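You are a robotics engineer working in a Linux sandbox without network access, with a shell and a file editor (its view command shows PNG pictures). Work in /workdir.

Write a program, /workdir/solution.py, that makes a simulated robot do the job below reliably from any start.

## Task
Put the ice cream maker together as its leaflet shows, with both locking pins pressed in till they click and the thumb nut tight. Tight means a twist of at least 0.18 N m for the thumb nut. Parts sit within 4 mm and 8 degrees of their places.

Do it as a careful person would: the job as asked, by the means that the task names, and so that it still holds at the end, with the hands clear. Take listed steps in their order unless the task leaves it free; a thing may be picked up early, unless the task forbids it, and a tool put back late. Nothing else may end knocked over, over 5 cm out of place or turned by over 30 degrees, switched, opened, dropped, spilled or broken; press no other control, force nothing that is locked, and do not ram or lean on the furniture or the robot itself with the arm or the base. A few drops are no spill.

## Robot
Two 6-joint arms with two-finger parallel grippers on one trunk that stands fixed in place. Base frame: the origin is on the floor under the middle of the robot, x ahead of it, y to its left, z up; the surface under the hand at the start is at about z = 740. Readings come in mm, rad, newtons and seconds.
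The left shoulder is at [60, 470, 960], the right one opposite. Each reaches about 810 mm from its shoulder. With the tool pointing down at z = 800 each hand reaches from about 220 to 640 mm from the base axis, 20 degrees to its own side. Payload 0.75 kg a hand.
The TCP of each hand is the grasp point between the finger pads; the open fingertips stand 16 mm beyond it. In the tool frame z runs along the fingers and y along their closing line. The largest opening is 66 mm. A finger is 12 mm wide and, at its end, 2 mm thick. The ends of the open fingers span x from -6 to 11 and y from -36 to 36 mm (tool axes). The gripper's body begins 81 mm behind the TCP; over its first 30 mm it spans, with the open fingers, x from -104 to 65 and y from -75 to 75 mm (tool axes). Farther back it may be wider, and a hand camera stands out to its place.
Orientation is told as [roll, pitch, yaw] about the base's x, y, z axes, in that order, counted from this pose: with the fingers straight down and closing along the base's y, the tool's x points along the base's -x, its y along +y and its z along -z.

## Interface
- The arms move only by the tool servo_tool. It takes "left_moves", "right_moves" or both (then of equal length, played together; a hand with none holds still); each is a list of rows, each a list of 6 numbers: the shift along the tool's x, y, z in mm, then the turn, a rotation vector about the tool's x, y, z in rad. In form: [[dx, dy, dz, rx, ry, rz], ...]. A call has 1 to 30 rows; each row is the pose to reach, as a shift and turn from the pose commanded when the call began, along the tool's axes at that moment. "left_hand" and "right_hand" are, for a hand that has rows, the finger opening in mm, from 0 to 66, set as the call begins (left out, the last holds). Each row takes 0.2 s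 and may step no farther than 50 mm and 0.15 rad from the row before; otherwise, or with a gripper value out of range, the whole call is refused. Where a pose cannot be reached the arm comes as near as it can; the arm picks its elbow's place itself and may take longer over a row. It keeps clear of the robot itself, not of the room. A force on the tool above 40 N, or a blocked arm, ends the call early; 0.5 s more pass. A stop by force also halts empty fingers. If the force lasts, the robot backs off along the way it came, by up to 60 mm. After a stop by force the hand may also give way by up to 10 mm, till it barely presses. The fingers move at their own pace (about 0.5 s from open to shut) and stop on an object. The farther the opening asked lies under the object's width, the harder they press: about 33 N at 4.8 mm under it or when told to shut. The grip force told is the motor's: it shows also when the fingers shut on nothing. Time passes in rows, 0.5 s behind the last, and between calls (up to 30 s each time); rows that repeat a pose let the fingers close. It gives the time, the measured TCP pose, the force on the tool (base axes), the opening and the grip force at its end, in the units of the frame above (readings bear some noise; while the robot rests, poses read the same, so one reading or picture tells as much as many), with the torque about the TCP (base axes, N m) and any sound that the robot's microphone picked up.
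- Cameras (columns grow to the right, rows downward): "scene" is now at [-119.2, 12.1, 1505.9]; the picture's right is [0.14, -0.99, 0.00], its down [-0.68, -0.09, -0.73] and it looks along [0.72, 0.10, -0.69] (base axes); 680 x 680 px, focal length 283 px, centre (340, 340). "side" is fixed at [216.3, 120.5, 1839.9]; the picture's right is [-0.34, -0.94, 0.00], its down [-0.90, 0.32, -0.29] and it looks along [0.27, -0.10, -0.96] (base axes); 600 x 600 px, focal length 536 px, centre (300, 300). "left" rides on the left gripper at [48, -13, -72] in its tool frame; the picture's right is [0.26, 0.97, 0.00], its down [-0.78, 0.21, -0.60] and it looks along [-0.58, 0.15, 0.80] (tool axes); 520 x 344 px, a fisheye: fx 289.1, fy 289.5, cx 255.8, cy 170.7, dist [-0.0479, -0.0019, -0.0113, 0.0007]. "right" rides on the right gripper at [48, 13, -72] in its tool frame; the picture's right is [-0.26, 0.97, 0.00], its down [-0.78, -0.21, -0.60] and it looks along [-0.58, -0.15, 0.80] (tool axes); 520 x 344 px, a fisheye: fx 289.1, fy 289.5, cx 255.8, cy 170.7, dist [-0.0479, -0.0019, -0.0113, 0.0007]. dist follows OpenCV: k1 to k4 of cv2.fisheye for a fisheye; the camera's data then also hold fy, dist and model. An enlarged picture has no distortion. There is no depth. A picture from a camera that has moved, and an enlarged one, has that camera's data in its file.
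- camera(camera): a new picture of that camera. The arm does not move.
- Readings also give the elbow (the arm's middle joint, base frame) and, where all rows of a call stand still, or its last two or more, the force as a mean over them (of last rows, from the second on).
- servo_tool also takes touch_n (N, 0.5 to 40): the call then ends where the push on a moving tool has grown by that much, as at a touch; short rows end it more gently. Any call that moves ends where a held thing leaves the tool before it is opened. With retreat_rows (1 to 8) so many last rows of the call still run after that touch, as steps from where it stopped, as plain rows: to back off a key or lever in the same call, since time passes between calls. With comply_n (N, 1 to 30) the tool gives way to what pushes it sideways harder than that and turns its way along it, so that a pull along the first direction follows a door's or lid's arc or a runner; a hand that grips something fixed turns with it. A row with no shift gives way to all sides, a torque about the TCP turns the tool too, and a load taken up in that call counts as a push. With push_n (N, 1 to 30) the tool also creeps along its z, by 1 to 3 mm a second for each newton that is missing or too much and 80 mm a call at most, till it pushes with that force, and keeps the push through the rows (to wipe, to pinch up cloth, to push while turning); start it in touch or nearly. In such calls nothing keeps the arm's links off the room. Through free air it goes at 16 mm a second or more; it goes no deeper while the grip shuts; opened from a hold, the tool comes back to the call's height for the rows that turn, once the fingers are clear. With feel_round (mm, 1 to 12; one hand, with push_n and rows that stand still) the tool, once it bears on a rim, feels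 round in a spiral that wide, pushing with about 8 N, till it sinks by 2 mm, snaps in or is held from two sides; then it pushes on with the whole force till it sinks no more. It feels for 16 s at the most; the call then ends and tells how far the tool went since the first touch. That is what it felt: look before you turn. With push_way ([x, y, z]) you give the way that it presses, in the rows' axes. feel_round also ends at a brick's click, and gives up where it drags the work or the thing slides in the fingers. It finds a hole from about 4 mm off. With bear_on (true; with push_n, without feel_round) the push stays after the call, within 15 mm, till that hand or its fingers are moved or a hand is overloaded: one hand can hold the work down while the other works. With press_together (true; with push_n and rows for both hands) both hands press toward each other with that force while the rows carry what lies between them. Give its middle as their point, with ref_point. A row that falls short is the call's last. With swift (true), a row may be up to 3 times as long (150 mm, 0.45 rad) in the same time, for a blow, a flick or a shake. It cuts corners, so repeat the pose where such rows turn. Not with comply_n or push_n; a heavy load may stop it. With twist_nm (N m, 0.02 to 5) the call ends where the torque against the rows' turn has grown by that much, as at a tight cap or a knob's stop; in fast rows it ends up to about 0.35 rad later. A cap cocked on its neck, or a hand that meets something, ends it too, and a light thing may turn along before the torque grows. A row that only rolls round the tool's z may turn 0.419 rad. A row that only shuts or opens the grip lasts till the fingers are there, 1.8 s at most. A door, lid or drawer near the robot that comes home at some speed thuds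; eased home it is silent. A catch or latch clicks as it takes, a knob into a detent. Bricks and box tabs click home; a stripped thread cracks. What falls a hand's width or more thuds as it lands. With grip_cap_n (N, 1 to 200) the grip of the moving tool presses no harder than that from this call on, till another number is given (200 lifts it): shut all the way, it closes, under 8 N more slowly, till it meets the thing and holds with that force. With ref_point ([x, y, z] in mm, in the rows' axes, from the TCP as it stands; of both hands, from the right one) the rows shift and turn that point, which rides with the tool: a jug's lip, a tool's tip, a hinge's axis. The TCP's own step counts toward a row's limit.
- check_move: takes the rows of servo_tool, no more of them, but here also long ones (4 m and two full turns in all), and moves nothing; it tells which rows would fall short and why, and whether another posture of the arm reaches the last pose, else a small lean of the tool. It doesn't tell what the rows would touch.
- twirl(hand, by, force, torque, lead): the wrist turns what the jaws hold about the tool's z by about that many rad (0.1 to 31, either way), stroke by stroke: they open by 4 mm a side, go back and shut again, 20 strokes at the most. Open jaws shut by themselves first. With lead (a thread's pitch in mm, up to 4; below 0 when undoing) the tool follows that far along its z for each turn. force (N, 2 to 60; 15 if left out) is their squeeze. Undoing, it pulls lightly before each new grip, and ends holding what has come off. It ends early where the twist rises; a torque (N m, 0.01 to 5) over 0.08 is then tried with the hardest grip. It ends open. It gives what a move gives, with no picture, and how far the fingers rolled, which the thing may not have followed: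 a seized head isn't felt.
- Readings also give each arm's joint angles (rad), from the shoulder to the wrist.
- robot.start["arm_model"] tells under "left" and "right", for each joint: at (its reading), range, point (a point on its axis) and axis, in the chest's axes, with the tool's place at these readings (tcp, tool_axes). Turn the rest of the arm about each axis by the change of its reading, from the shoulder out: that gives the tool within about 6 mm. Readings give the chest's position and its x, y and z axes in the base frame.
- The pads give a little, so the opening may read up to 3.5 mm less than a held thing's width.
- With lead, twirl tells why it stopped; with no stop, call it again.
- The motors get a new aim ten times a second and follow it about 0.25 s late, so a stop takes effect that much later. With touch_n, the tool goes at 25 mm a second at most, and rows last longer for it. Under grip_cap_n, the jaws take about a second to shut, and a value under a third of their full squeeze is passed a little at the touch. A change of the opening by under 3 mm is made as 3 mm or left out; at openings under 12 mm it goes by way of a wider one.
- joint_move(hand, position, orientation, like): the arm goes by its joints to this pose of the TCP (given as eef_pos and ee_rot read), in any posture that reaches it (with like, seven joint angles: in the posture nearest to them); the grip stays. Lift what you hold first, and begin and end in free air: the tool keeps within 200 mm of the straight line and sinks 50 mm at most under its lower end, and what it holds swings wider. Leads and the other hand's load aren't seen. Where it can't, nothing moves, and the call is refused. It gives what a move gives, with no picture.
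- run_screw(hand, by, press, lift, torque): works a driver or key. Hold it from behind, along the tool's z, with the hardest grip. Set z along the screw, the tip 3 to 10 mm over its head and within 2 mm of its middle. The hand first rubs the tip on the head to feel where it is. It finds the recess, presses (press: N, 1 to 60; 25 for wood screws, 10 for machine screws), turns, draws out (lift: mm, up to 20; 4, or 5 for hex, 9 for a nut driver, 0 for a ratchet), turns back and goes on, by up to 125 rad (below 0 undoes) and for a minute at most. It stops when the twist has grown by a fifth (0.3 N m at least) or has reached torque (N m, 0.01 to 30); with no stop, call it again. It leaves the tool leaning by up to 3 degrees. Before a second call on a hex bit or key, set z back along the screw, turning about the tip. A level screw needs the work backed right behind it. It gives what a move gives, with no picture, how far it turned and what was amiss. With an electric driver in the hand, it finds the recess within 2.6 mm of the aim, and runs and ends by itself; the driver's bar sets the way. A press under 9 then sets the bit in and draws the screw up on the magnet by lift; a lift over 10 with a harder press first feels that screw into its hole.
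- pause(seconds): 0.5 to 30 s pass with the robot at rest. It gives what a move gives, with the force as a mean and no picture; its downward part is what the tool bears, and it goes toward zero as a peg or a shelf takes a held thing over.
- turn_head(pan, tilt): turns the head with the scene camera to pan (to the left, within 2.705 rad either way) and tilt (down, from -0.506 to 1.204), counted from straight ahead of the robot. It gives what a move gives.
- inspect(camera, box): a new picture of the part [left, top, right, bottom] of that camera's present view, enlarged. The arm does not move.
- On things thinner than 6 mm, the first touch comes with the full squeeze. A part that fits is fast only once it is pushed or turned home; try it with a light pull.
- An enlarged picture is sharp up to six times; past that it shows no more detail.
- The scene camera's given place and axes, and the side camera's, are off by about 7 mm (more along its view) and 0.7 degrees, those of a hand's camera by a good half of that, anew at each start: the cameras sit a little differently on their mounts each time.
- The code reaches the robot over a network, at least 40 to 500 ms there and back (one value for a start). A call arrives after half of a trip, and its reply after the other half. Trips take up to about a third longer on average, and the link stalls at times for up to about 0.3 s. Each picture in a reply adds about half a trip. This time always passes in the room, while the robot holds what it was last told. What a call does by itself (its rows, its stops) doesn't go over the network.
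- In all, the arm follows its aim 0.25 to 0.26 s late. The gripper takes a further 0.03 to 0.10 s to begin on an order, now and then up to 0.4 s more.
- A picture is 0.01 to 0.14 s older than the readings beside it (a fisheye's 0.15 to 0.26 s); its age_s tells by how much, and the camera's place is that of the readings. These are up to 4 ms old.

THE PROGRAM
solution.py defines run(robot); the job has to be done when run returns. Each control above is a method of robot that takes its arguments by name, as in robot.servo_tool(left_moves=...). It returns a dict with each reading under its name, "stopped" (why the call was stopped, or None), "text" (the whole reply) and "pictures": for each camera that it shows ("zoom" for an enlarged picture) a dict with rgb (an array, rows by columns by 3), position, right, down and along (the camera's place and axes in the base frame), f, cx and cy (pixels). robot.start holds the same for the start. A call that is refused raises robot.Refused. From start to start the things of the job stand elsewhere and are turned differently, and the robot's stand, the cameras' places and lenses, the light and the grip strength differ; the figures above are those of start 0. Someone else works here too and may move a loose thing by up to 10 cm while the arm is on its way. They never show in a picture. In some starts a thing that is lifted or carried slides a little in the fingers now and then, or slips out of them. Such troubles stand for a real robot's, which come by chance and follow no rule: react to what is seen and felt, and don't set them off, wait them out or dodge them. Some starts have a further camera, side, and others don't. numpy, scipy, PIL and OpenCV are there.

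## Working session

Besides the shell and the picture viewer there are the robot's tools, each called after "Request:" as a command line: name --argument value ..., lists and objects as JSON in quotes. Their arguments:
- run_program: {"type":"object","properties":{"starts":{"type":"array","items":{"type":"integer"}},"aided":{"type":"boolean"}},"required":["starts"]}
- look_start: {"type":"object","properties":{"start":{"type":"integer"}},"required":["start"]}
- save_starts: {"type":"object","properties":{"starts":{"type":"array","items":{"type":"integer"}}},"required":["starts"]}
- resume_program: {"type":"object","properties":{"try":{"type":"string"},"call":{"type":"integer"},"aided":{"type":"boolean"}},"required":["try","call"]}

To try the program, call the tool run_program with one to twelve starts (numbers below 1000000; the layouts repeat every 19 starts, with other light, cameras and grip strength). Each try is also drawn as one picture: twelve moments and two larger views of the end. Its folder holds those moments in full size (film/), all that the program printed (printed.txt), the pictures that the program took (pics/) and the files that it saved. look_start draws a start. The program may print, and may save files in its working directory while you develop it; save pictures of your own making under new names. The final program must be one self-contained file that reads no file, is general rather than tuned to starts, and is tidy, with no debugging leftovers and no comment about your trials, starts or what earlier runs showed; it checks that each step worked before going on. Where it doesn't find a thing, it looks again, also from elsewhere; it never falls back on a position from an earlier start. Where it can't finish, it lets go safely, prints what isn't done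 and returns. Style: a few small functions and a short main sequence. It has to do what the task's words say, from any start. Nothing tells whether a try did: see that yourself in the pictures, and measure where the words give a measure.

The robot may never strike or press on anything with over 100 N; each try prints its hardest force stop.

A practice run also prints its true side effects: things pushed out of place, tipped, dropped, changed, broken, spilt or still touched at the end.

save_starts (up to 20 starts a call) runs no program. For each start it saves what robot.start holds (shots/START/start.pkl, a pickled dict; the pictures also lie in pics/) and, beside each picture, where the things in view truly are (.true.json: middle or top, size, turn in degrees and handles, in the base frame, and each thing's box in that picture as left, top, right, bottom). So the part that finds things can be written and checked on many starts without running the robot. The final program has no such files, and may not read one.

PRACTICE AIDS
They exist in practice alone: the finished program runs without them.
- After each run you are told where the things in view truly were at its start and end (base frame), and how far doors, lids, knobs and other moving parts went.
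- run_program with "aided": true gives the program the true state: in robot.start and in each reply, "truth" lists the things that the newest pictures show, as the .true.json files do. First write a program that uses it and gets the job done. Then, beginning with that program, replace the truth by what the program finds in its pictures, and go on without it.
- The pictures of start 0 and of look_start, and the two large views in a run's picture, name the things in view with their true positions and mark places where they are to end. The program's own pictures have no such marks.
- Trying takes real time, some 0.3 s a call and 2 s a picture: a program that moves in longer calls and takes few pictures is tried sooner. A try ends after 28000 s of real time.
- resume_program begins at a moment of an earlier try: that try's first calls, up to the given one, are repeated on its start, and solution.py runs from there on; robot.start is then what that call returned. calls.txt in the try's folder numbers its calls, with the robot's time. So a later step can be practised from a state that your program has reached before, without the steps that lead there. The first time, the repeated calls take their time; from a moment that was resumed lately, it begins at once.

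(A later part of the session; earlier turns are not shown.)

```bash
cd /workdir && ls -la . src tools && wc -l src/*.py && cat src/a_geometry.py src/b_shapes.py
```

```text
.:
total 268
drwxr-xr-x  9 agent agent  4096 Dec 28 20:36 .
drwxr-xr-x 22 root  root   4096 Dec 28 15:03 ..
-rw-r--r--  1 agent agent 38278 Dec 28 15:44 ba5.pkl
-rw-r--r--  1 agent agent    49 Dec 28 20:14 e1.py
-rw-r--r--  1 agent agent    81 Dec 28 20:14 e2.py
-rw-r--r--  1 agent agent  1058 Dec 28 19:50 e3.py
drwxr-xr-x  3 agent agent  4096 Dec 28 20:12 old
drwxr-xr-x  2 agent agent  4096 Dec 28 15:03 pics
drwxr-xr-x 44 agent agent  4096 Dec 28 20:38 runs
drwxr-xr-x 21 agent agent  4096 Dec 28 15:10 shots
-rw-r--r--  1 agent agent 76151 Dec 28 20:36 sol.py
-rw-r--r--  1 agent agent 83006 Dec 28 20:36 solution.py
drwxr-xr-x  2 agent agent  4096 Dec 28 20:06 src
drwxr-xr-x  3 agent agent  4096 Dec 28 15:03 start0
-rw-r--r--  1 agent agent  2151 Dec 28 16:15 t1.py
-rw-r--r--  1 agent agent  1464 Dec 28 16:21 t2.py
-rw-r--r--  1 agent agent   863 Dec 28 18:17 t3.py
-rw-r--r--  1 agent agent  1038 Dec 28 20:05 t4.py
-rw-r--r--  1 agent agent   912 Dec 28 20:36 t5.py
drwxr-xr-x  2 agent agent  4096 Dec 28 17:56 tools

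src:
total 96
drwxr-xr-x 2 agent agent  4096 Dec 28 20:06 .
drwxr-xr-x 9 agent agent  4096 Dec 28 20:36 ..
-rw-r--r-- 1 agent agent  2470 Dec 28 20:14 a_geometry.py
-rw-r--r-- 1 agent agent 10471 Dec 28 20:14 b_shapes.py
-rw-r--r-- 1 agent agent  8979 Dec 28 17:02 c_pictures.py
-rw-r--r-- 1 agent agent  3716 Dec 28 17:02 d_belief.py
-rw-r--r-- 1 agent agent 10763 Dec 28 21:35 e_arm.py
-rw-r--r-- 1 agent agent 15354 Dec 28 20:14 f_bench.py
-rw-r--r-- 1 agent agent 10426 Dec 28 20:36 g_steps.py
-rw-r--r-- 1 agent agent 14189 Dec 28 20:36 h_job.py

tools:
total 68
drwxr-xr-x 2 agent agent 4096 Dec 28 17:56 .
drwxr-xr-x 9 agent agent 4096 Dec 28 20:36 ..
-rw-r--r-- 1 agent agent 4586 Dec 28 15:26 ba.py
-rw-r--r-- 1 agent agent 3351 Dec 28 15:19 base.py
-rw-r--r-- 1 agent agent  246 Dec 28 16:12 build.py
-rw-r--r-- 1 agent agent  927 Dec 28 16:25 dbg.py
-rw-r--r-- 1 agent agent 6770 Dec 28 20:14 dev.py
-rw-r--r-- 1 agent agent 1085 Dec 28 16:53 dims.py
-rw-r--r-- 1 agent agent 5589 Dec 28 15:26 eng.py
-rw-r--r-- 1 agent agent  973 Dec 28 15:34 kin.py
-rw-r--r-- 1 agent agent 4766 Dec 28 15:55 models.py
-rw-r--r-- 1 agent agent  822 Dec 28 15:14 mont.py
-rw-r--r-- 1 agent agent 1997 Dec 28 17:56 replay.py
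   94 src/a_geometry.py
  193 src/b_shapes.py
  164 src/c_pictures.py
   83 src/d_belief.py
  207 src/e_arm.py
  290 src/f_bench.py
  229 src/g_steps.py
  341 src/h_job.py
 1601 total
"""Puts the ice cream maker together.

Parts are found by fitting their shapes to the edges in enlarged pictures. One Kalman filter holds
the poses of all parts and the errors of the arms and cameras. Lengths are in mm, angles in rad,
poses are 4 x 4 matrices, and a small change of pose is a shift followed by a rotation vector.
"""
import contextlib
import itertools

import cv2
import numpy as np
from numpy.linalg import inv, norm
from scipy.spatial.transform import Rotation

X, Y, Z = range(3)
DEG = np.pi / 180
EYE = np.eye(4)
TABLE = 740
rng = np.random.default_rng(1)


class Trouble(Exception):
    """A step did not work."""


# ---------------------------------------------------------------- geometry

def exp(change):
    change = np.asarray(change, float)
    pose = np.tile(EYE, change.shape[:-1] + (1, 1))
    turns = Rotation.from_rotvec(change[..., 3:].reshape(-1, 3))
    pose[..., :3, :3] = turns.as_matrix().reshape(change.shape[:-1] + (3, 3))
    pose[..., :3, 3] = change[..., :3]
    return pose


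def log(pose):
    return np.r_[pose[:3, 3], Rotation.from_matrix(pose[:3, :3]).as_rotvec()]


def shift(x=0, y=0, z=0):
    pose = EYE.copy()
    pose[:3, 3] = x, y, z
    return pose


def turn(axis, angle):
    pose = np.tile(EYE, np.shape(angle) + (1, 1))
    i, j = (axis + 1) % 3, (axis + 2) % 3
    pose[..., i, i] = pose[..., j, j] = np.cos(angle)
    pose[..., j, i], pose[..., i, j] = np.sin(angle), -np.sin(angle)
    return pose


def along(pose, vectors):
    return vectors @ np.swapaxes(pose[..., :3, :3], -1, -2)


def at(pose, points):
    points = np.asarray(points, float)
    return along(pose, points) + (pose[..., None, :3, 3] if points.ndim > 1 else pose[..., :3, 3])


def unit(vectors):
    return vectors / (norm(vectors, axis=-1, keepdims=True) + 1e-12)


def adjoint(pose):
    """Takes a small change from a pose's own axes to those it is given in."""
    R = pose[:3, :3]
    return np.block([[R, np.cross(pose[:3, 3], R.T).T], [0 * R, R]])


def spread(mm, degrees):
    return np.r_[np.broadcast_to(mm, 3), np.broadcast_to(degrees, 3) * DEG]


def circle(count):
    return np.arange(count) * 2 * np.pi / count


def around(point, radius):
    return np.asarray(point) + radius * np.r_[np.eye(3), -np.eye(3)]


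def heading_of(pose):
    return np.arctan2(pose[Y, X], pose[X, X])


def apart(pose, other):
    """The distance between poses, seen from above."""
    return norm((pose - other)[..., :2, 3], axis=-1)


# ---------------------------------------------------------------- shapes

EDGE_STEP = 0.7
CUBE = np.array(list(itertools.product((0, 1), repeat=3)))


def edge(points, tangents, face_a, face_b, radius=0):
    """Rows of point, tangent, the normals of the two faces that meet there, and rounding radius."""
    columns = np.broadcast_arrays(points, tangents, face_a, face_b)
    return np.c_[np.hstack(columns), np.full(len(points), radius)]


def straight_edge(start, end, *faces):
    count = int(norm(end - start) / EDGE_STEP) + 1
    return edge(np.linspace(start, end, count + 2)[1:-1], unit(end - start), *faces)


def ring(radius, z, count, centre=(0, 0)):
    angles = circle(count)
    return np.c_[radius * np.cos(angles), radius * np.sin(angles), np.full(count, z)] + [*centre, 0]


class Solid:
    """The space behind some planes, and within an upright cylinder if given, less a hole."""

    def __init__(self, planes, skin, edges, disc=None, rounding=0):
        self.planes, self.skin, self.edges = np.array(planes, float), skin, edges
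        self.disc, self.rounding, self.hole = disc, rounding, None

    def distance(self, points):
        gap = (points @ self.planes[:, :3].T - self.planes[:, 3]).max(-1)
        if self.disc:
            gap = np.maximum(gap, norm(points[..., :2] - self.disc[:2], axis=-1) - self.disc[2])
        return np.maximum(gap, -self.hole.distance(points)) if self.hole else gap

    def span(self, eye, rays, grow):
        rate = rays @ self.planes[:, :3].T + 1e-12
        cut = (self.planes[:, 3] + grow - self.planes[:, :3] @ eye) / rate
        enter, leave = np.where(rate < 0, cut, 0).max(1), np.where(rate > 0, cut, 1).min(1)
        if self.disc:
            off, length = eye[:2] - self.disc[:2], (rays[:, :2] ** 2).sum(1) + 1e-12
            middle = -rays[:, :2] @ off / length
            half = np.sqrt(np.maximum(middle ** 2 - (off @ off - (self.disc[2] + grow) ** 2) / length, 0))
            enter, leave = np.maximum(enter, middle - half), np.minimum(leave, middle + half)
        return np.maximum(enter, 0), np.minimum(leave, 1)

    def hides(self, eye, points):
        enter, leave = self.span(eye, points - eye, -0.2 - 0.42 * self.rounding)
        if not self.hole:
            return enter < leave
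        hole_enter, hole_leave = self.hole.span(eye, points - eye, 0.2)
        return (enter < leave) & ((hole_enter > enter) | (hole_leave < leave))


def hexahedron(corners, lines="btv", rounding=0, grain=10):
    """A solid from 8 corners in CUBE's order; lines picks its bottom, top and vertical edges."""
    corners, planes, edges = np.array(corners, float), {}, []
    for axis, side in itertools.product(range(3), (0, 1)):
        face = corners[CUBE[:, axis] == side]
        normal = unit(np.cross(face[3] - face[0], face[2] - face[1]))
        normal *= np.sign(normal @ (face.mean(0) - corners.mean(0)))
        planes[axis, side] = np.r_[normal, (face @ normal).max() + rounding]
    for (i, a), (j, b) in itertools.combinations(planes, 2):
        if i != j and ("bt"[b] if j == Z else "v") in lines:
            ends = corners[(CUBE[:, i] == a) & (CUBE[:, j] == b)]
            edges.append(straight_edge(*ends, planes[i, a][:3], planes[j, b][:3], rounding))
    steps = [np.linspace(0, 1, 2 + int(norm(corners[k] - corners[0]) / grain)) for k in (4, 2, 1)]
    lattice = np.array([p for p in itertools.product(*steps) if min(p) == 0 or max(p) == 1])
    skin = np.where(CUBE, lattice[:, None], 1 - lattice[:, None]).prod(2) @ corners
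    skin += rounding * np.sign(skin - corners.mean(0)) * ((lattice == 0) | (lattice == 1))
    return Solid(list(planes.values()), skin, edges, rounding=rounding)


def block(low, high, pose=EYE, lines="btv", rounding=0, grain=10):
    corners = np.where(CUBE, np.subtract(high, rounding), np.add(low, rounding))
    return hexahedron(at(pose, corners), lines, rounding, grain)


def tube(radius, bottom, top, centre=(0, 0), lines="btv"):
    """An upright cylinder; "s" in lines is a smooth top edge, which shows only as an outline."""
    edges, up = [], np.eye(3)[Z]
    out = ring(1, 0, int(2 * np.pi * radius / EDGE_STEP))
    for key, z, face, rounding in (("b", bottom, -up, 0), ("t", top, up, 0), ("s", top, up, 0.01)):
        if key in lines:
            edges.append(edge(radius * out + [*centre, z], np.cross(up, out), out, face, rounding))
    for side in ring(1, 0, 4) if "v" in lines else ():
        edges.append(straight_edge(np.r_[centre, bottom], np.r_[centre, top], side, np.cross(up, side), radius))
    levels = np.linspace(bottom, top, 2 + int((top - bottom) / 15))
    skin = np.vstack([ring(radius, z, 8 + int(radius / 2), centre) for z in levels])
    return Solid([[0, 0, -1, -bottom], [0, 0, 1, top]], skin, edges, (*centre, radius))


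def hollow(solid, hole):
    """Cuts an upright hole through a solid."""
    solid.hole, solid.edges = hole, solid.edges + hole.edges
    hole.planes[abs(hole.planes[:, Z]) > 0.9, 3] += 1000
    return solid


def pipe(radius, bore, bottom, top, centre=(0, 0), lines="btv"):
    return hollow(tube(radius, bottom, top, centre, lines), tube(bore, bottom, top, centre, "t"))


def well(x, y, wall, bottom, top, pose=EYE, lines="t"):
    return hollow(block([-x - wall, -y - wall, bottom], [x + wall, y + wall, top], pose, lines),
                  block([-x, -y, bottom], [x, y, top], pose, "t"))


class Shape:
    """Some solids, and spots within them that show a colour."""

    def __init__(self, solids, colour=None, spots=()):
        self.solids, self.colour, self.spots = solids, colour, np.array(spots, float)
        self.skin = np.vstack([solid.skin for solid in solids])
        self.edges = np.vstack([np.zeros((0, 13))] + [rows for solid in solids for rows in solid.edges])
        self.rank = np.arange(len(self.edges)) * 0.618034 % 1
        self.low, self.high = self.skin.min(0), self.skin.max(0)
        self.middle, self.radius = (self.low + self.high) / 2, norm(self.high - self.low) / 2

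    def distance(self, points):
        return np.min([solid.distance(points) for solid in self.solids], 0)

    def hides(self, eye, points):
        hidden = np.zeros(len(points), bool)
        near = norm(np.cross(unit(points - eye), self.middle - eye), axis=1) < self.radius
        if near.any():
            hidden[near] = np.any([solid.hides(eye, points[near]) for solid in self.solids], 0)
        return hidden


FLOOR, SEAT, HOLE_X, TRAY_FLOOR = 14, 148.3, 100, 6
ENDS = turn(Z, circle(2))
POCKETS = turn(Z, circle(4) + np.pi / 4) @ shift(56) @ turn(Z, np.pi / 2)

TUB = Shape(
    [pipe(88.6, 81.8, 0, 125.5, lines="t"), pipe(40.4, 38.8, FLOOR, 43.5, lines="t"),
     hollow(tube(89.2, 96, 106.5, lines="bt"), tube(85, 0, 1, lines=""))]
    + [well(24.2, 11.3, 3.1, FLOOR, 85.2, pocket) for pocket in POCKETS]
    + [hollow(block([86.9, -23.1, 102], [112.5, 23.1, SEAT], end), tube(4.6, 0, SEAT, at(end, [HOLE_X, 0, 0])[:2], "t"))
       for end in ENDS]
    + [hexahedron(at(end, [[(86.9, 112.5)[i], side * (inner[k], 23.1)[j], levels[k]] for i, j, k in CUBE]), lines)
       for end in ENDS for side in (-1, 1)
       for inner, levels, lines in (((18.2, 18.2), (SEAT, 153), "v"), ((18.2, 21), (153, 156), "tv"))],
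    "red", [[x, y, 140] for x in (-100, 100) for y in (-13, 13)])
PACK = Shape([block([-23, -10, 0], [23, 10, 125], rounding=4.8)],
             "blue", [[x, 0, z] for x in (-17, 17) for z in (10, 45, 80, 115)])
CAN = Shape([pipe(36, 33.65, 0, 114.6)], "grey", ring(22, 114, 6))
DASHER = Shape(
    [tube(5.95, 0, 149.4, lines="tv"), block([-3.9, -3.9, 149.4], [3.9, 3.9, 159.4], lines="tv"),
     tube(2.6, 159.4, 171, lines="tv"), block([-1.9, -24, 41], [1.9, 24, 55])]
    + [block([x, -1.9, 14], [x + 9, 1.9, 84.5], lines="v") for x in (-32, 23)]
    + [block([-32, -1.9, z], [32, 1.9, z + height], turn(Z, yaw))
       for z, height in ((0, 14), (84.5, 12)) for yaw in (0, np.pi / 2)],
    "grey", [*ring(25, 91, 4), [-27, 0, 60], [27, 0, 60]])
LID = Shape([pipe(38.2, 7, 5.5, 8.6, lines="bt"), pipe(15, 7, 8.6, 22), pipe(33, 7, 0, 5.5, lines="")],
            "grey", ring(28, 8, 6))
BAR = Shape(
    [hollow(block([a, -17.4, 0], [b, 17.4, 11.7], lines=""), tube(radius, 0, 11.7, (x, 0), "t"))
     for a, b, x, radius in ((-111.8, -30, -HOLE_X, 4.8), (-30, 30, 0, 6.3), (30, 111.8, HOLE_X, 4.8))]
    + [hollow(block([-111.8, -17.4, 0], [111.8, 17.4, 11.7]), block([-110, -16, 0], [110, 16, 1], lines="")),
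       pipe(16.9, 6.3, 11.7, 18)],
    "red", [[x, y, 8] for x in (-85, -45, 45, 85) for y in (-10, 10)])
PIN = Shape([tube(3, 0, 1, lines="b"), tube(4, 1, 26.1, lines="bv"), tube(10.4, 26.1, 39, lines="bsv"),
             tube(7.7, 39, 42, lines="t")], "black", ring(5, 34, 4))
CRANK = Shape(
    [hollow(block([-10.4, -9.7, 0], [68.3, 9.7, 11.6]), block([-4.3, -4.3, 0], [4.3, 4.3, 11.6], lines="t")),
     tube(11.2, 16, 52, (57.4, 0), "v"), tube(8, 52, 58, (57.4, 0), "t")],
    "red", [[x, 0, 8] for x in (10, 22, 34)])
NUT = Shape([pipe(13.4, 3.4, 8, 17), pipe(8, 3.4, 0, 8, lines="")], "brass", ring(8, 15, 5))
TRAY = [well(126, 126, 4, 0, 11), block([-126, -126, 0], [126, 126, TRAY_FLOOR], lines="", grain=130)]
PACK_TRAY = Shape(
    TRAY + [well(24.2, 11.2, 3, 6, 30.8, shift(84.5, y), "tv") for y in (-90, -30, 30, 90)]
    + [pipe(9.8, 4.5, 6, 29.7, (-5.5, y), "tv") for y in (0, 70)]
    + [block([-115.5, y - 3.8, 6], [-55.5, y + 3.8, 15.6], lines="t") for y in (-70, 70)])
CAN_TRAY = Shape(TRAY + [pipe(38.5, 33.2, 6, 25, (65.3, -59.7), "tv")])


def taper(levels, side, lines, grain):
    """A stretch of finger between two cross-sections, each z, x from, x to, y from, y to."""
    corners = [[levels[k][1 + i], side * levels[k][3 + j], levels[k][0]] for i, j, k in CUBE]
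    return hexahedron(corners, lines, grain=grain)


TIP, KNUCKLE, ROOT = (16, -0.7, 9.1, 0, 2), (-30, -17.9, 18.4, 4.85, 22), (-56, -28, 31, 7.6, 29)
FINGERS = [Shape([taper((KNUCKLE, TIP), side, "tv", 6), taper((ROOT, KNUCKLE), side, "", 14),
                  taper(((-75, -21, 21, 0, 29), ROOT), side, "", 20)]) for side in (-1, 1)]
PALM = Shape([block([-35, -75, -100], [20, 75, -75], lines="", grain=14),
              block([-104, -25, -135], [-35, 25, -88], lines="", grain=16),
              block([20, -35, -100], [65, 35, -78], lines="", grain=16),
              block([38, -24, -82], [60, 24, -64], lines="", grain=24), tube(42, -235, -100, lines="")])
FOREARM = Shape([block([-35, -35, -300], [35, 35, 0], lines="", grain=36)])
```

```bash
cd /workdir && cat src/c_pictures.py src/d_belief.py
```

```text
# ---------------------------------------------------------------- pictures

DIRECTIONS = 12


def ramp(value, start, end):
    return np.clip((value - start) / (end - start), 0, 1)


def colour_maps(rgb):
    r, g, b = np.moveaxis(cv2.GaussianBlur(rgb.astype(np.float32) + 5, (0, 0), 1), 2, 0)
    return {"blue": ramp(b / r, 1.2, 1.6),
            "red": ramp(g / r, 0.66, 0.54) * ramp(b / g, 0.6, 0.8),
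            "grey": ramp(b / r, 0.68, 0.82) * ramp(b / r, 1.6, 1.35),
            "black": ramp(r, 110, 80) * ramp(b / r, 0.6, 0.8) * ramp(g / r, 1.45, 1.25),
            "brass": ramp((g - b) / (abs(r - b) + 3), 0.5, 0.68) * ramp(b / r, 0.62, 0.45) * ramp(g / r, 1.15, 1.05)}


def edge_distances(image):
    """For each direction, how far each pixel is from an edge that faces that way."""
    dx, dy = (cv2.Sobel(image, cv2.CV_32F, *order) / 8 for order in ((1, 0), (0, 1)))
    facing = np.arctan2(2 * (dx * dy).sum(2), (dx * dx - dy * dy).sum(2)) / 2
    strength = 1000 * np.sqrt((dx * dx + dy * dy).sum(2))
    edges = cv2.Canny(*[(strength * f(facing)).astype(np.int16) for f in (np.cos, np.sin)], 130, 260, L2gradient=True)
    others = [(edges == 0) | (np.cos(2 * facing - angle) < np.cos(32 * DEG)) for angle in circle(DIRECTIONS)]
    return np.array([cv2.distanceTransform(other.astype(np.uint8), cv2.DIST_L2, 3) for other in others])


def given_pose(picture):
    pose = shift(*picture["position"])
    axes = np.transpose([picture["right"], picture["down"], picture["along"]])
    pose[:3, :3] = Rotation.from_matrix(axes).as_matrix()
    return pose


def outline(edges, poses):
    """Edge points and tangents as a camera sees them at these poses, and which face the camera."""
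    point, tangent, face_a, face_b, radius = np.split(edges, [3, 6, 9, 12], 1)
    eye = inv(poses)[..., :3, 3]
    front_a, front_b = (eye @ face.T > (point * face).sum(1) for face in (face_a, face_b))
    rounded = radius[:, 0] > 0
    out = np.cross(tangent[rounded], eye[..., None, :] - point[rounded])
    near = np.minimum(radius[rounded] / norm(out, axis=-1, keepdims=True), 1)
    out, toward = unit(out), unit(np.cross(out, tangent[rounded]))
    out *= np.sign((out * (face_a + face_b)[rounded]).sum(-1, keepdims=True))
    points = at(poses, point)
    points[..., rounded, :] += along(poses, (out * np.sqrt(1 - near ** 2) + toward * near) * radius[rounded])
    return points, along(poses, tangent), np.where(rounded, front_a != front_b, front_a | front_b)


def climb(score, poses, steps, rounds=6):
    """The best pose that a random search finds, from these poses on; steps draws changes."""
    for k in range(rounds):
        best = poses[np.argsort(-score(poses, 0.7 ** k))[:max(4, len(poses) // 30)]]
        changes = exp(steps(20 * len(best)) * 0.75 ** k)
        poses = np.concatenate([best, np.repeat(best, 20, 0) @ changes])
    scores = score(poses, 0.7 ** rounds)
    return poses[scores.argmax()], scores.max()


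class View:
    """An enlarged picture. Points and poses in its methods are in the camera's own axes."""

    def __init__(self, picture, camera):
        self.camera, self.rgb = camera, picture["rgb"]
        self.focus, self.centre = picture["f"], np.array([picture["cx"], picture["cy"]]) - 0.5
        self.size = np.array(self.rgb.shape[1::-1])
        self.image = cv2.GaussianBlur(np.sqrt(self.rgb.astype(np.float32) + 4), (0, 0), 1)
        self.distances, self.blockers = edge_distances(self.image), []

    @property
    def pose(self):
        return self.camera.pose

    def pixels(self, points):
        """Where points show, and whether that is within the picture."""
        pixels = points[..., :2] / np.maximum(points[..., 2:], 1) * self.focus + self.centre
        clipped = np.clip(pixels, 3, self.size - 4)
        return clipped, (clipped == pixels).all(-1) & (points[..., Z] > 15)

    def directions(self, points, tangents):
        depth = np.maximum(points[..., 2:], 1)
        return (tangents[..., :2] - points[..., :2] / depth * tangents[..., 2:]) * self.focus / depth

    def hidden(self, points, blockers):
        hidden = np.zeros(len(points), bool)
        for shape, pose in blockers:
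            hidden |= shape.hides(inv(pose)[:3, 3], at(inv(pose), points))
        return hidden

    def visible_edges(self, shape, pose, blockers, most):
        """Edge rows that show, about 5 pixels apart or else thinned to the given number."""
        points, tangents, shown = outline(shape.edges, pose)
        crowding = shape.rank / (norm(self.directions(points, tangents), axis=1) * EDGE_STEP / 5 + 1e-9)
        rows = np.flatnonzero(shown & (crowding < 1) & self.pixels(points)[1])
        rows = rows[np.argsort(crowding[rows])][:4 * most]
        points = points[rows]
        hidden = self.hidden(points, [(shape, pose)]) | self.hidden(points - 3 * unit(points), blockers)
        return shape.edges[rows[~hidden][:most]]

    def agreement(self, edges, poses, blur):
        """How well each edge point lies on an edge of the picture, whether it shows, and where."""
        points, tangents, shown = outline(edges, poses)
        pixels, inside = self.pixels(points)
        way = self.directions(points, tangents)
        facing = np.rint(np.arctan2(way[..., 0], -way[..., 1]) * DIRECTIONS / np.pi).astype(int) % DIRECTIONS
        column, row = np.moveaxis(np.rint(pixels).astype(int), -1, 0)
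        return 1 / (1 + (self.distances[facing, row, column] / blur) ** 2), shown & inside, points

    def nearest_edges(self, pixels, normals, reach):
        """The offset along each normal to the likeliest edge, and a weight for it."""
        offsets = np.arange(-2 * np.ceil(reach) - 2, 2 * np.ceil(reach) + 3)
        profile = 0
        for side in (-2, 0, 2):
            grid = (pixels + side * normals[:, ::-1] * [-1, 1])[:, None] + offsets[:, None] * normals[:, None]
            profile += cv2.remap(self.image, grid.astype(np.float32), None, cv2.INTER_LINEAR, None, cv2.BORDER_REPLICATE)
        slope, offsets = norm(profile[:, 2:] - profile[:, :-2], axis=2) / 6, offsets[2:-2]
        before, here, after = slope[:, :-2], slope[:, 1:-1], slope[:, 2:]
        weights = ((here >= before) & (here > after)) * here ** 2 / (here ** 2 + 0.2 ** 2)
        best = np.arange(len(pixels)), np.argmax(weights * np.exp(-0.5 * (offsets / reach) ** 2), 1)
        bend = np.minimum((before - 2 * here + after)[best], -1e-6)
        return offsets[best[1]] + np.clip(0.5 * (before - after)[best] / bend, -0.5, 0.5), weights[best]

    def search(self, edges, pose, cover):
        """The pose, likely under this covariance, at which the edges agree best with the picture."""
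        def draw(count):
            return rng.multivariate_normal(np.zeros(6), cover, count, method="eigh", check_valid="ignore")

        def score(poses, scale):
            agree, shown, _ = self.agreement(edges, poses, max(1.5, blur * scale))
            changes = inv(pose) @ poses
            changes = np.c_[changes[:, :3, 3], Rotation.from_matrix(changes[:, :3, :3]).as_rotvec()]
            return (agree * shown).mean(1) - 0.006 * (changes @ sureness * changes).sum(1)

        sureness = inv(cover)
        scatter = self.pixels(at(pose @ exp(draw(30)), edges[:, :3]))[0].std(0).mean()
        blur, count = np.clip(scatter / 3, 1.5, 8), int(np.clip(300 * scatter, 300, 4000))
        return climb(score, pose @ exp(1.3 * draw(count)), lambda n: 0.4 * draw(n))[0]

    def fit(self, shape, expected, cover, blockers):
        """A shape's pose near the expected one: pose, information matrix and vector, and quality.

        The quality is the share of its edge points that lie on edges; None if too few would show.
        """
        edges = self.visible_edges(shape, expected, blockers, 120)
        if len(edges) < 20:
            return expected, None, None, None
        pose = self.search(edges, expected, cover)
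        for reach in (3, 2, 1.5, 1.5, 1.2):
            edges = self.visible_edges(shape, pose, blockers, 400) if reach >= 2 else edges
            if len(edges) < 15:
                return expected, None, None, 0
            points, tangents, _ = outline(edges, pose)
            normals = unit(self.directions(points, tangents))[:, ::-1] * [-1, 1]
            offsets, found = self.nearest_edges(self.pixels(points)[0], normals, reach)
            pull = np.c_[normals, -(normals * points[:, :2]).sum(1) / points[:, Z]] * self.focus / points[:, 2:]
            slopes = np.c_[pull, np.cross(points, pull)] @ adjoint(pose)
            weights = found / (1 + (offsets / reach) ** 2) ** 2 / (0.6 + len(edges) / 150)
            matrix, vector, last = slopes.T * weights @ slopes, slopes.T @ (weights * offsets), pose
            pose = pose @ exp(np.linalg.solve(matrix + inv(cover), vector + inv(cover) @ log(inv(pose) @ expected)))
        tolerance = max(1.2, 0.3 * self.focus / norm(pose[:3, 3]))
        return last, matrix, vector, np.mean((found > 0.25) & (abs(offsets) < tolerance))


# ---------------------------------------------------------------- what is known

class Belief:
    """The joint covariance of all estimates."""

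    def __init__(self):
        self.cover, self.estimates = np.zeros((0, 0)), []

    def enrol(self, estimate, deviations):
        old = len(self.cover)
        self.cover = np.pad(self.cover, (0, len(deviations)))
        self.cover[old:, old:] = np.diag(np.square(deviations))
        self.estimates.append(estimate)
        return slice(old, len(self.cover))

    def relation(self, body, camera):
        """A body's pose in another's axes, and how it changes with the estimates."""
        return inv(camera.pose) @ body.pose, adjoint(inv(body.pose)) @ (body.slopes() - camera.slopes())

    def update(self, body, camera, seen, matrix, vector):
        """Takes in a measured pose of a body, given with its information matrix and vector."""
        centred = adjoint(shift(*body.shape.middle))
        model_error = centred @ np.diag(spread(0.1, 0.1) ** 2) @ centred.T
        matrix, vector = (np.linalg.solve(np.eye(6) + matrix @ model_error, x) for x in (matrix, vector))
        done = np.zeros(len(self.cover))
        for _ in range(3):
            expected, slopes = self.relation(body, camera)
            gain = self.cover @ slopes.T @ inv(np.eye(6) + matrix @ slopes @ self.cover @ slopes.T)
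            step = gain @ (vector + matrix @ (slopes @ done - log(inv(seen) @ expected))) - done
            for estimate in self.estimates:
                estimate.correct(step[estimate.slot])
            done += step
        self.cover -= gain @ matrix @ slopes @ self.cover
        self.cover = (self.cover + self.cover.T) / 2


class Body:
    """A part, hand or camera, with an uncertain pose on its parent (None is the room)."""

    def __init__(self, belief, name, shape=None, parent=None, local=EYE, deviations=np.zeros(6)):
        self.belief, self.name, self.shape, self.parent, self.local = belief, name, shape, parent, local
        self.slot = belief.enrol(self, deviations)

    @property
    def pose(self):
        return self.parent.pose @ self.local if self.parent else self.local

    def slopes(self):
        """How the pose changes with the estimates, in the room's axes."""
        slopes = self.parent.slopes() if self.parent else np.zeros((6, len(self.belief.cover)))
        slopes[:, self.slot] += adjoint(self.pose)
        return slopes

    def correct(self, change):
        self.local = self.local @ exp(change)

    def doubt(self, deviations, about=None):
        """The covariance of an unseen move that is given along the axes of the pose `about`."""
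        mapping = np.eye(6) if about is None else adjoint(inv(self.pose) @ about)
        return mapping * np.square(deviations) @ mapping.T

    def loosen(self, deviations, about=None):
        self.belief.cover[self.slot, self.slot] += self.doubt(deviations, about)

    def fade(self, share):
        self.belief.cover[self.slot] *= share
        self.belief.cover[:, self.slot] *= share

    def put(self, pose, parent, deviations, about=None):
        """Starts afresh at this pose."""
        self.parent, self.local = parent, inv(parent.pose) @ pose if parent else pose
        self.fade(0)
        self.loosen(deviations, about)

    def attach(self, parent):
        """From now on it moves with this parent."""
        pose, slopes = self.pose, self.slopes() - (parent.slopes() if parent else 0)
        mapping = np.eye(len(self.belief.cover))
        mapping[self.slot] = adjoint(inv(pose)) @ slopes
        self.belief.cover = mapping @ self.belief.cover @ mapping.T
        self.parent, self.local = parent, inv(parent.pose) @ pose if parent else pose
```

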